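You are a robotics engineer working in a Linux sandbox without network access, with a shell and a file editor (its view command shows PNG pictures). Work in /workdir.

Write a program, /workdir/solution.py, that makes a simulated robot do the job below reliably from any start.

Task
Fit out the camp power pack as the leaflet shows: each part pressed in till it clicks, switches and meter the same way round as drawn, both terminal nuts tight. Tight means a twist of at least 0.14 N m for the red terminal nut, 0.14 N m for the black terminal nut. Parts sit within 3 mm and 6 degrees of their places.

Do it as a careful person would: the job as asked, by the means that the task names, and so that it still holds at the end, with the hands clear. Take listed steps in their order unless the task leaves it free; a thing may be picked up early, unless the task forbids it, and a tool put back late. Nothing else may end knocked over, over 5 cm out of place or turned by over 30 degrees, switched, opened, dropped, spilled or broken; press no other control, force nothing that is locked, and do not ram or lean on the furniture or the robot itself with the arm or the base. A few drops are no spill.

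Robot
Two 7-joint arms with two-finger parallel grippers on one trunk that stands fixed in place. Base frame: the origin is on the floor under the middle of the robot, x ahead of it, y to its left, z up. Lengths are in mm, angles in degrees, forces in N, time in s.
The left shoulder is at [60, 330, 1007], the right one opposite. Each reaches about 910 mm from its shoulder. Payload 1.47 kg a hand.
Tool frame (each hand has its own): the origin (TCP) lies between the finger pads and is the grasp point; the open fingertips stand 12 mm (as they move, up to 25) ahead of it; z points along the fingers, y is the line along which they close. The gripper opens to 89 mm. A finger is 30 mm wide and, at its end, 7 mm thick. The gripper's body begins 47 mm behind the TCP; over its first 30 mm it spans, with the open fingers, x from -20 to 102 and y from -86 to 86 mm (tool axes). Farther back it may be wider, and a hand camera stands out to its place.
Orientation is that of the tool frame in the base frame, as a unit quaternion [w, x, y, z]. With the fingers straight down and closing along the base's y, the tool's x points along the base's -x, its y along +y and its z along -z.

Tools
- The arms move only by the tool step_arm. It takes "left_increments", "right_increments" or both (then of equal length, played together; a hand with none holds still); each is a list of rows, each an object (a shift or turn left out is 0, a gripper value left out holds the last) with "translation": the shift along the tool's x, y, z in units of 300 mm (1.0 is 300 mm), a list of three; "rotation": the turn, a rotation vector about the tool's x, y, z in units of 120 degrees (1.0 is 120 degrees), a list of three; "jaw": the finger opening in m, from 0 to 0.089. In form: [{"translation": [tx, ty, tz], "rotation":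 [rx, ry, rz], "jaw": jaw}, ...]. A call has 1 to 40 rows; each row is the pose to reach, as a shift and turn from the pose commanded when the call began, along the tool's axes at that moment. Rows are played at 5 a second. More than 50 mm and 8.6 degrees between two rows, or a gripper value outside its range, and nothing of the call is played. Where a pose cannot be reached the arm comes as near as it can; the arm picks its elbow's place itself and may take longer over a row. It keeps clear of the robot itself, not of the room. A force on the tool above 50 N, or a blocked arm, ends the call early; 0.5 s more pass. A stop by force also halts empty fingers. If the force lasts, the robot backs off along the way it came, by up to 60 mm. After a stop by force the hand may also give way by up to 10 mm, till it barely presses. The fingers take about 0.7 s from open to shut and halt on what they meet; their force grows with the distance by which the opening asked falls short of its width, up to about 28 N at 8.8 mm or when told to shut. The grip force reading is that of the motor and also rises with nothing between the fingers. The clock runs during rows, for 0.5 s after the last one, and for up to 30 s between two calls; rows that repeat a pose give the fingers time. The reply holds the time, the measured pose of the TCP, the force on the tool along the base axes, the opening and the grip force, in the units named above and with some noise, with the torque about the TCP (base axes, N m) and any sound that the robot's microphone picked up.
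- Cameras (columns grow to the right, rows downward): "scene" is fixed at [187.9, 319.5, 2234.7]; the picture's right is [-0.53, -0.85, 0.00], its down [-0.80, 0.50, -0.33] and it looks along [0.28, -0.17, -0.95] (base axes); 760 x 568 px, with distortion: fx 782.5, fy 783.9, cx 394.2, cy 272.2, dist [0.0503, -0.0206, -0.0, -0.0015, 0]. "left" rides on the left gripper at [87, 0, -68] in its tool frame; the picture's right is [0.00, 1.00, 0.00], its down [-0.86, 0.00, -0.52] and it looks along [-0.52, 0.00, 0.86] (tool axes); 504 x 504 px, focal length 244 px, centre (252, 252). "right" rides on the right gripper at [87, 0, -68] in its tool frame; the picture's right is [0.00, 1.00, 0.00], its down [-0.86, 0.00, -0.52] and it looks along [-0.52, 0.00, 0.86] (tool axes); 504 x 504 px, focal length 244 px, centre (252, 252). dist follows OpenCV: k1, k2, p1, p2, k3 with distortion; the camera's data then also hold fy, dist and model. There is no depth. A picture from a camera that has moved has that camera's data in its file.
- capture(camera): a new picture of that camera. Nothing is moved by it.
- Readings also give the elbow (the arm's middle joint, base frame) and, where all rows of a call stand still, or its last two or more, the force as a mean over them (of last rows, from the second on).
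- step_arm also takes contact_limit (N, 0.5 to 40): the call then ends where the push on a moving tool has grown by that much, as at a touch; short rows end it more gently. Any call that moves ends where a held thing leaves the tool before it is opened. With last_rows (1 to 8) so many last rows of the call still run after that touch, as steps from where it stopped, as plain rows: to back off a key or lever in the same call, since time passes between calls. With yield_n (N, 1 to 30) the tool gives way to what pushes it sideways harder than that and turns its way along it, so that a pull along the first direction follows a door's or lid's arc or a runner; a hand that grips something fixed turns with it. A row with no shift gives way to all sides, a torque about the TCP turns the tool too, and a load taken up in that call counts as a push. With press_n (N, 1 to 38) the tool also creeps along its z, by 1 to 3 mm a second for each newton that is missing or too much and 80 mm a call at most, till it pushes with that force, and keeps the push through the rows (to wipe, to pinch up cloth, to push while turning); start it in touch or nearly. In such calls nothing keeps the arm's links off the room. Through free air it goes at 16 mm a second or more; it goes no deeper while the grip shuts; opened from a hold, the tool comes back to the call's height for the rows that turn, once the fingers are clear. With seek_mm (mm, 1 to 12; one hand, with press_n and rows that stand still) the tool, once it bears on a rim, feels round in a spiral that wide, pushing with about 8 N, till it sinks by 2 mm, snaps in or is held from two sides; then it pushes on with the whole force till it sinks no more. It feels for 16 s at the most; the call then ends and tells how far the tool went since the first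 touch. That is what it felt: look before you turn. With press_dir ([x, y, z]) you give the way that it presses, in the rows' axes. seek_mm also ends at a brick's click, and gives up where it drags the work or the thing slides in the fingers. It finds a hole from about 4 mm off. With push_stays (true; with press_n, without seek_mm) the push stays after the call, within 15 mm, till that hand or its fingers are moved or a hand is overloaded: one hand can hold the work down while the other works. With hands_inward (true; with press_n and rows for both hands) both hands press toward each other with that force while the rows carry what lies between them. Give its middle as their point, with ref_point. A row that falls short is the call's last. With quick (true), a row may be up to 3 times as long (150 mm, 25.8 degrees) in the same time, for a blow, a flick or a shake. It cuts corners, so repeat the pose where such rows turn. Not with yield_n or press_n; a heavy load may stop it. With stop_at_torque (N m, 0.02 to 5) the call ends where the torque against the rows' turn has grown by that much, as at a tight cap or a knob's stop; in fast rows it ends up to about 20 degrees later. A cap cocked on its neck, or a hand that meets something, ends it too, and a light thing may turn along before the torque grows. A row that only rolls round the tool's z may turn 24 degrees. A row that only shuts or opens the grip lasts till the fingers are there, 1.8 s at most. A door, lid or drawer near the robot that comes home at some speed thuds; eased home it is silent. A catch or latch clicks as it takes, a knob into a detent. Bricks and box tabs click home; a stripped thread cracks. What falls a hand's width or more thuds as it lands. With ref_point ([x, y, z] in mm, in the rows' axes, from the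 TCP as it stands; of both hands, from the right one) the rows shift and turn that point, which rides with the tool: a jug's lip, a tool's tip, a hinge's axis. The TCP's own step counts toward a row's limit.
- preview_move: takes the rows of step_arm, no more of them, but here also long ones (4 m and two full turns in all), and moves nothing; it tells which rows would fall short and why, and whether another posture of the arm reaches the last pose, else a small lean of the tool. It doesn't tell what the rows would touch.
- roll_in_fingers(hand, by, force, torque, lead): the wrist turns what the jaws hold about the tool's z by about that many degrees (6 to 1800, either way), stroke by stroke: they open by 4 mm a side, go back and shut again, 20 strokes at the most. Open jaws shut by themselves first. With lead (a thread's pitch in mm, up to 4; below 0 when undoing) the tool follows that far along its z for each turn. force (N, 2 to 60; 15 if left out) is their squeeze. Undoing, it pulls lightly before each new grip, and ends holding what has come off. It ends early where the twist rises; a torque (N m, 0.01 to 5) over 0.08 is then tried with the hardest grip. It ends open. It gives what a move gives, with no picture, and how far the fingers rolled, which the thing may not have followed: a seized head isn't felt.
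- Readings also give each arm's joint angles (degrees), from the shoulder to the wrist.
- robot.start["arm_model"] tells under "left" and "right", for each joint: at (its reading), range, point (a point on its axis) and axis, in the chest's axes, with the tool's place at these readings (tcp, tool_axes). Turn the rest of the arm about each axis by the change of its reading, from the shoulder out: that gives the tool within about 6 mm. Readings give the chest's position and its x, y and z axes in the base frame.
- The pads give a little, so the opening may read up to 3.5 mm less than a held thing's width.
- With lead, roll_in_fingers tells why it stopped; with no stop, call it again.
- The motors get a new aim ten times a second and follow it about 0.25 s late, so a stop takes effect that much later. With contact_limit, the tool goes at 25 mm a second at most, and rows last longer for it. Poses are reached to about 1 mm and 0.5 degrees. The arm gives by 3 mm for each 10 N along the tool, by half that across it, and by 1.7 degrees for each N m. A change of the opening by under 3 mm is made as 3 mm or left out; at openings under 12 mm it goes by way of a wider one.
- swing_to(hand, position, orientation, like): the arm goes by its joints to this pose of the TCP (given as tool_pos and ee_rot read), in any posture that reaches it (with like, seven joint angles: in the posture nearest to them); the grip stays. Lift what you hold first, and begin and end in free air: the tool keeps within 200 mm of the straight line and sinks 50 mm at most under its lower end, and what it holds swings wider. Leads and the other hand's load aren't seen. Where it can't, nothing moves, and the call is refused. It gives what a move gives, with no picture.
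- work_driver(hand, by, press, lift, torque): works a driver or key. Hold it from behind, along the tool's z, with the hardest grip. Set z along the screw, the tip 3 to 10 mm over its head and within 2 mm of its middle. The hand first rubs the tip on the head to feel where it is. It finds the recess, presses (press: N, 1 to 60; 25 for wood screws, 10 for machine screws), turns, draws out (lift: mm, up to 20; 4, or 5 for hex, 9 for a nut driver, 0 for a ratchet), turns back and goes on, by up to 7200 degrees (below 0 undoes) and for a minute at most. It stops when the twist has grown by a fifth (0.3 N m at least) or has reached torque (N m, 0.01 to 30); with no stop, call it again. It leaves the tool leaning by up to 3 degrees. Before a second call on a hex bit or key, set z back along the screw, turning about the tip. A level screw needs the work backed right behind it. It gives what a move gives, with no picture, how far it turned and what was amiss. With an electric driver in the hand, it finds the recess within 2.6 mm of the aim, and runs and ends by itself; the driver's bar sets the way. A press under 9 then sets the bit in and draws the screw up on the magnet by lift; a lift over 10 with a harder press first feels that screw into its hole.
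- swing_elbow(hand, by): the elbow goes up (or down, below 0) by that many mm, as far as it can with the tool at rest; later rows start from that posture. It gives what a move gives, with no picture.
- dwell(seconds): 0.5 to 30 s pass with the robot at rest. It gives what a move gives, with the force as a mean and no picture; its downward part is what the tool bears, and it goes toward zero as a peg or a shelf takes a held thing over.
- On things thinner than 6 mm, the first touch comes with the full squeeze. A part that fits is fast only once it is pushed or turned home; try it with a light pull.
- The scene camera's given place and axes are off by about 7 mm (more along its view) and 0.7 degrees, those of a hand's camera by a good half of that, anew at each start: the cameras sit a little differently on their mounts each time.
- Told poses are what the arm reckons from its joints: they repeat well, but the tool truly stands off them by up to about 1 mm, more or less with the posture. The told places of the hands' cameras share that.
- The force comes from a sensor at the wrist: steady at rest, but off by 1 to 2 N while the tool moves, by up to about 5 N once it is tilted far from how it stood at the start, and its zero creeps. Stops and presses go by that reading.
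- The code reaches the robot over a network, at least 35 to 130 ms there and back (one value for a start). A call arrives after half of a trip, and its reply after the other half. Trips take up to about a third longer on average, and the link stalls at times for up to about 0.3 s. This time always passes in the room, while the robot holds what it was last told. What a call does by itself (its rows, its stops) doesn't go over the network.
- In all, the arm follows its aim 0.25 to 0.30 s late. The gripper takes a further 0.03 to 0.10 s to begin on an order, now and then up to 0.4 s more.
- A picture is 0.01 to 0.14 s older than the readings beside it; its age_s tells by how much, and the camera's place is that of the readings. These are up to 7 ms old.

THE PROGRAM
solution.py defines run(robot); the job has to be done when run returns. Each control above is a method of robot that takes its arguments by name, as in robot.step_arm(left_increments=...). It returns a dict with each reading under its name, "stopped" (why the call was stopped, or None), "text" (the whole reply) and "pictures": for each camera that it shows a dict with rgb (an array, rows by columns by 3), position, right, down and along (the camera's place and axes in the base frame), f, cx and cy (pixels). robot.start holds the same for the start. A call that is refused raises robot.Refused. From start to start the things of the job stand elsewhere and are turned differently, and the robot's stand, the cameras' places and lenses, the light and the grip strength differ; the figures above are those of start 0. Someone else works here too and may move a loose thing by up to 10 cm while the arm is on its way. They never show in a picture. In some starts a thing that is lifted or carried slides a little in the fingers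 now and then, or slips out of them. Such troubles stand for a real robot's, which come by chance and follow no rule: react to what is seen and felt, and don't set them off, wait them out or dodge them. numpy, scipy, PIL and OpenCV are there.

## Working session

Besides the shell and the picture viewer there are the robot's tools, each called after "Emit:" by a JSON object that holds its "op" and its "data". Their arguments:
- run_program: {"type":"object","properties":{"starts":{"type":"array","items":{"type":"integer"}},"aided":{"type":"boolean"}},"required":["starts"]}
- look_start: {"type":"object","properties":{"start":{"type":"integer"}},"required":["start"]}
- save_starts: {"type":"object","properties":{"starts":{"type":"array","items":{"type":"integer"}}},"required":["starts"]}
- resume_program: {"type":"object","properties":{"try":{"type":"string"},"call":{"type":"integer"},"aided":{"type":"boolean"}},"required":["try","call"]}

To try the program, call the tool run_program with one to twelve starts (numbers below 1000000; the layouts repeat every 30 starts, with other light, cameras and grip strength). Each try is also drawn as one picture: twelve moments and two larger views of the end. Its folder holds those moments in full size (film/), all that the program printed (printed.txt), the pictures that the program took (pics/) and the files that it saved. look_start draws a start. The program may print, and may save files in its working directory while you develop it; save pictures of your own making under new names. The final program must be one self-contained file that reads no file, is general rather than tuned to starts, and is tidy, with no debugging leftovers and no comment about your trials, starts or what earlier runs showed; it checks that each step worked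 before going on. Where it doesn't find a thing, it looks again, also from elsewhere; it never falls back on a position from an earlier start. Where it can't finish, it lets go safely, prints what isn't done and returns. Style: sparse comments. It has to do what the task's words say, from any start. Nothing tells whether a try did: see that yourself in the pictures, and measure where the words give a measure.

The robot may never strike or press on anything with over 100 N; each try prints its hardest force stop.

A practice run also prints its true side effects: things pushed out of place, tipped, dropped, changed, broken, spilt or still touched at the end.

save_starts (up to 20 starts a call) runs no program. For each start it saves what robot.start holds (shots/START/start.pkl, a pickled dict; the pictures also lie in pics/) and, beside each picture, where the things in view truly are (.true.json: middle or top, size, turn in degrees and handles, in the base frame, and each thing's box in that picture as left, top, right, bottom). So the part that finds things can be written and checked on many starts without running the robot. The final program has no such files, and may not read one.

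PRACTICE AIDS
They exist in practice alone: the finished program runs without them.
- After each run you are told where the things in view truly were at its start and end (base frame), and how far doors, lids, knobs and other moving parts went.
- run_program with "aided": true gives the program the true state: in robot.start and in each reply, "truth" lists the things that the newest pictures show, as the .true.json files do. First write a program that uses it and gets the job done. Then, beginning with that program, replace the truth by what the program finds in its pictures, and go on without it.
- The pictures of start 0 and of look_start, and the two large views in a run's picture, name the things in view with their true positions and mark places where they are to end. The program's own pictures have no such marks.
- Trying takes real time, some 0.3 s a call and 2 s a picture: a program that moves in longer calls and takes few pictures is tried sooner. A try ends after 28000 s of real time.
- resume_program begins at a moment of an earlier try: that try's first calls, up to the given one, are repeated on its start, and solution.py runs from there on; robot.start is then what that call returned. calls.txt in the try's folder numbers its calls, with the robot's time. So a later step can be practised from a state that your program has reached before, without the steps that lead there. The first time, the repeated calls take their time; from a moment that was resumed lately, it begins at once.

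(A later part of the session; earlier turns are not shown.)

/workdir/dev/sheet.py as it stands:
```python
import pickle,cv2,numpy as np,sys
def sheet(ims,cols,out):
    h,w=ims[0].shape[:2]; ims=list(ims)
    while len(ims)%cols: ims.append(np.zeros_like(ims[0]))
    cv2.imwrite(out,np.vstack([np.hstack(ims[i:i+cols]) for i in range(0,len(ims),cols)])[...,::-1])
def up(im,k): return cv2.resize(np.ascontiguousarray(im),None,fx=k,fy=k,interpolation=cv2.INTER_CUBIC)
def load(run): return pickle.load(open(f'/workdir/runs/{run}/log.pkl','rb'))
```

View /tmp/end.png

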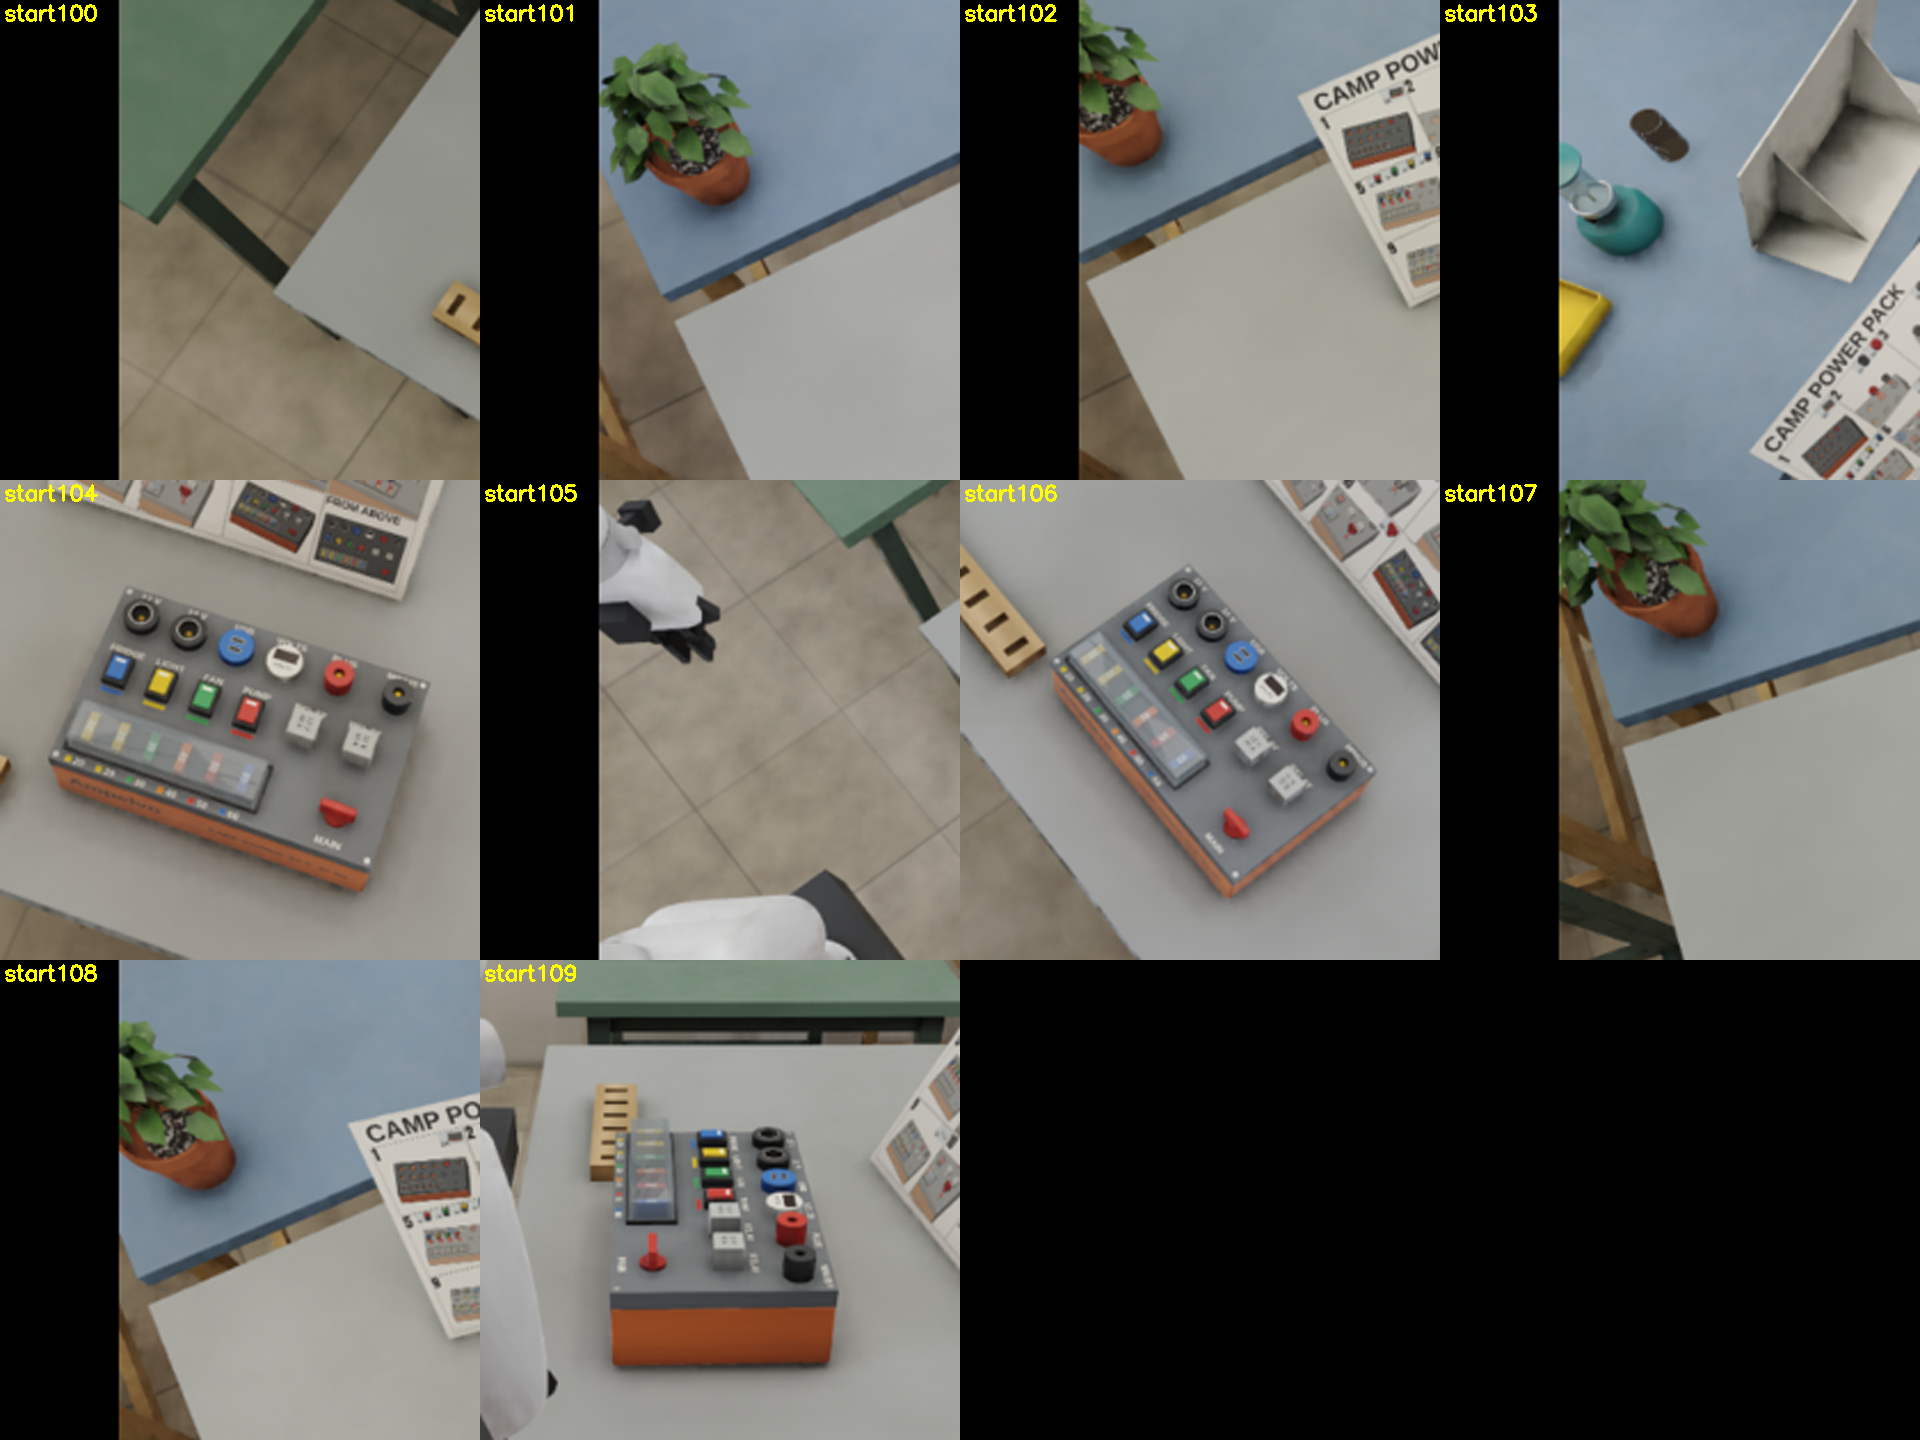

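```bash
cd /workdir/dev && export OMP_NUM_THREADS=1 && PYTHONPATH=.:$PYTHONPATH python - <<'EOF'
from sheet import *
import glob
ims=[]
for n in (100,101,102,103,105,107,108):
    im=cv2.imread(sorted(glob.glob(f'/workdir/runs/040_start{n}/film/*.png'))[-1])[...,::-1]
    hsv=cv2.cvtColor(np.ascontiguousarray(im),cv2.COLOR_RGB2HSV)
    red=((hsv[...,1]>150)&(hsv[...,2]>90)&((hsv[...,0]<4)|(hsv[...,0]>172))).astype(np.float32); red[:,:200]=0
    y,x=np.unravel_index(cv2.GaussianBlur(red,(0,0),35).argmax(),red.shape); h=100
    y=np.clip(y-5,h,im.shape[0]-h); x=np.clip(x-22,h,im.shape[1]-h)
    c=cv2.resize(np.ascontiguousarray(im[y-h:y+h,x-h:x+h]),(460,460),interpolation=cv2.INTER_CUBIC); cv2.putText(c,str(n),(4,20),0,.7,(255,255,0),2); ims.append(c)
sheet(ims,4,'/tmp/end.png')
EOF
```

```text
(no output)
```

View /tmp/end.png

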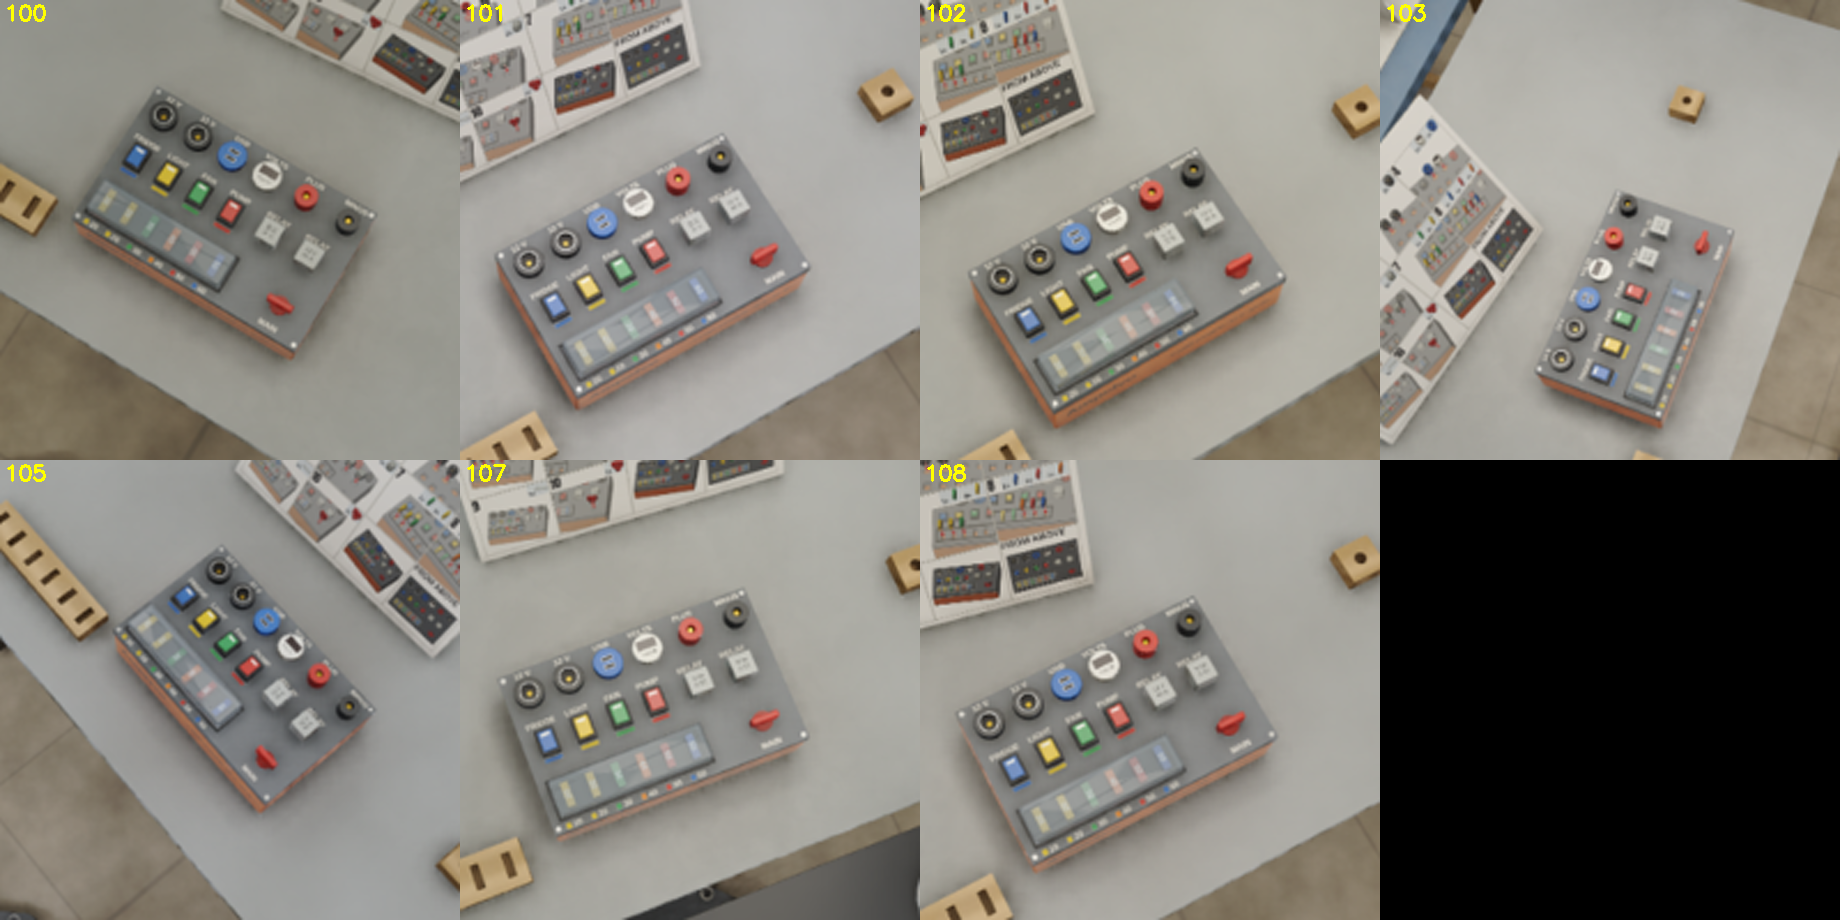

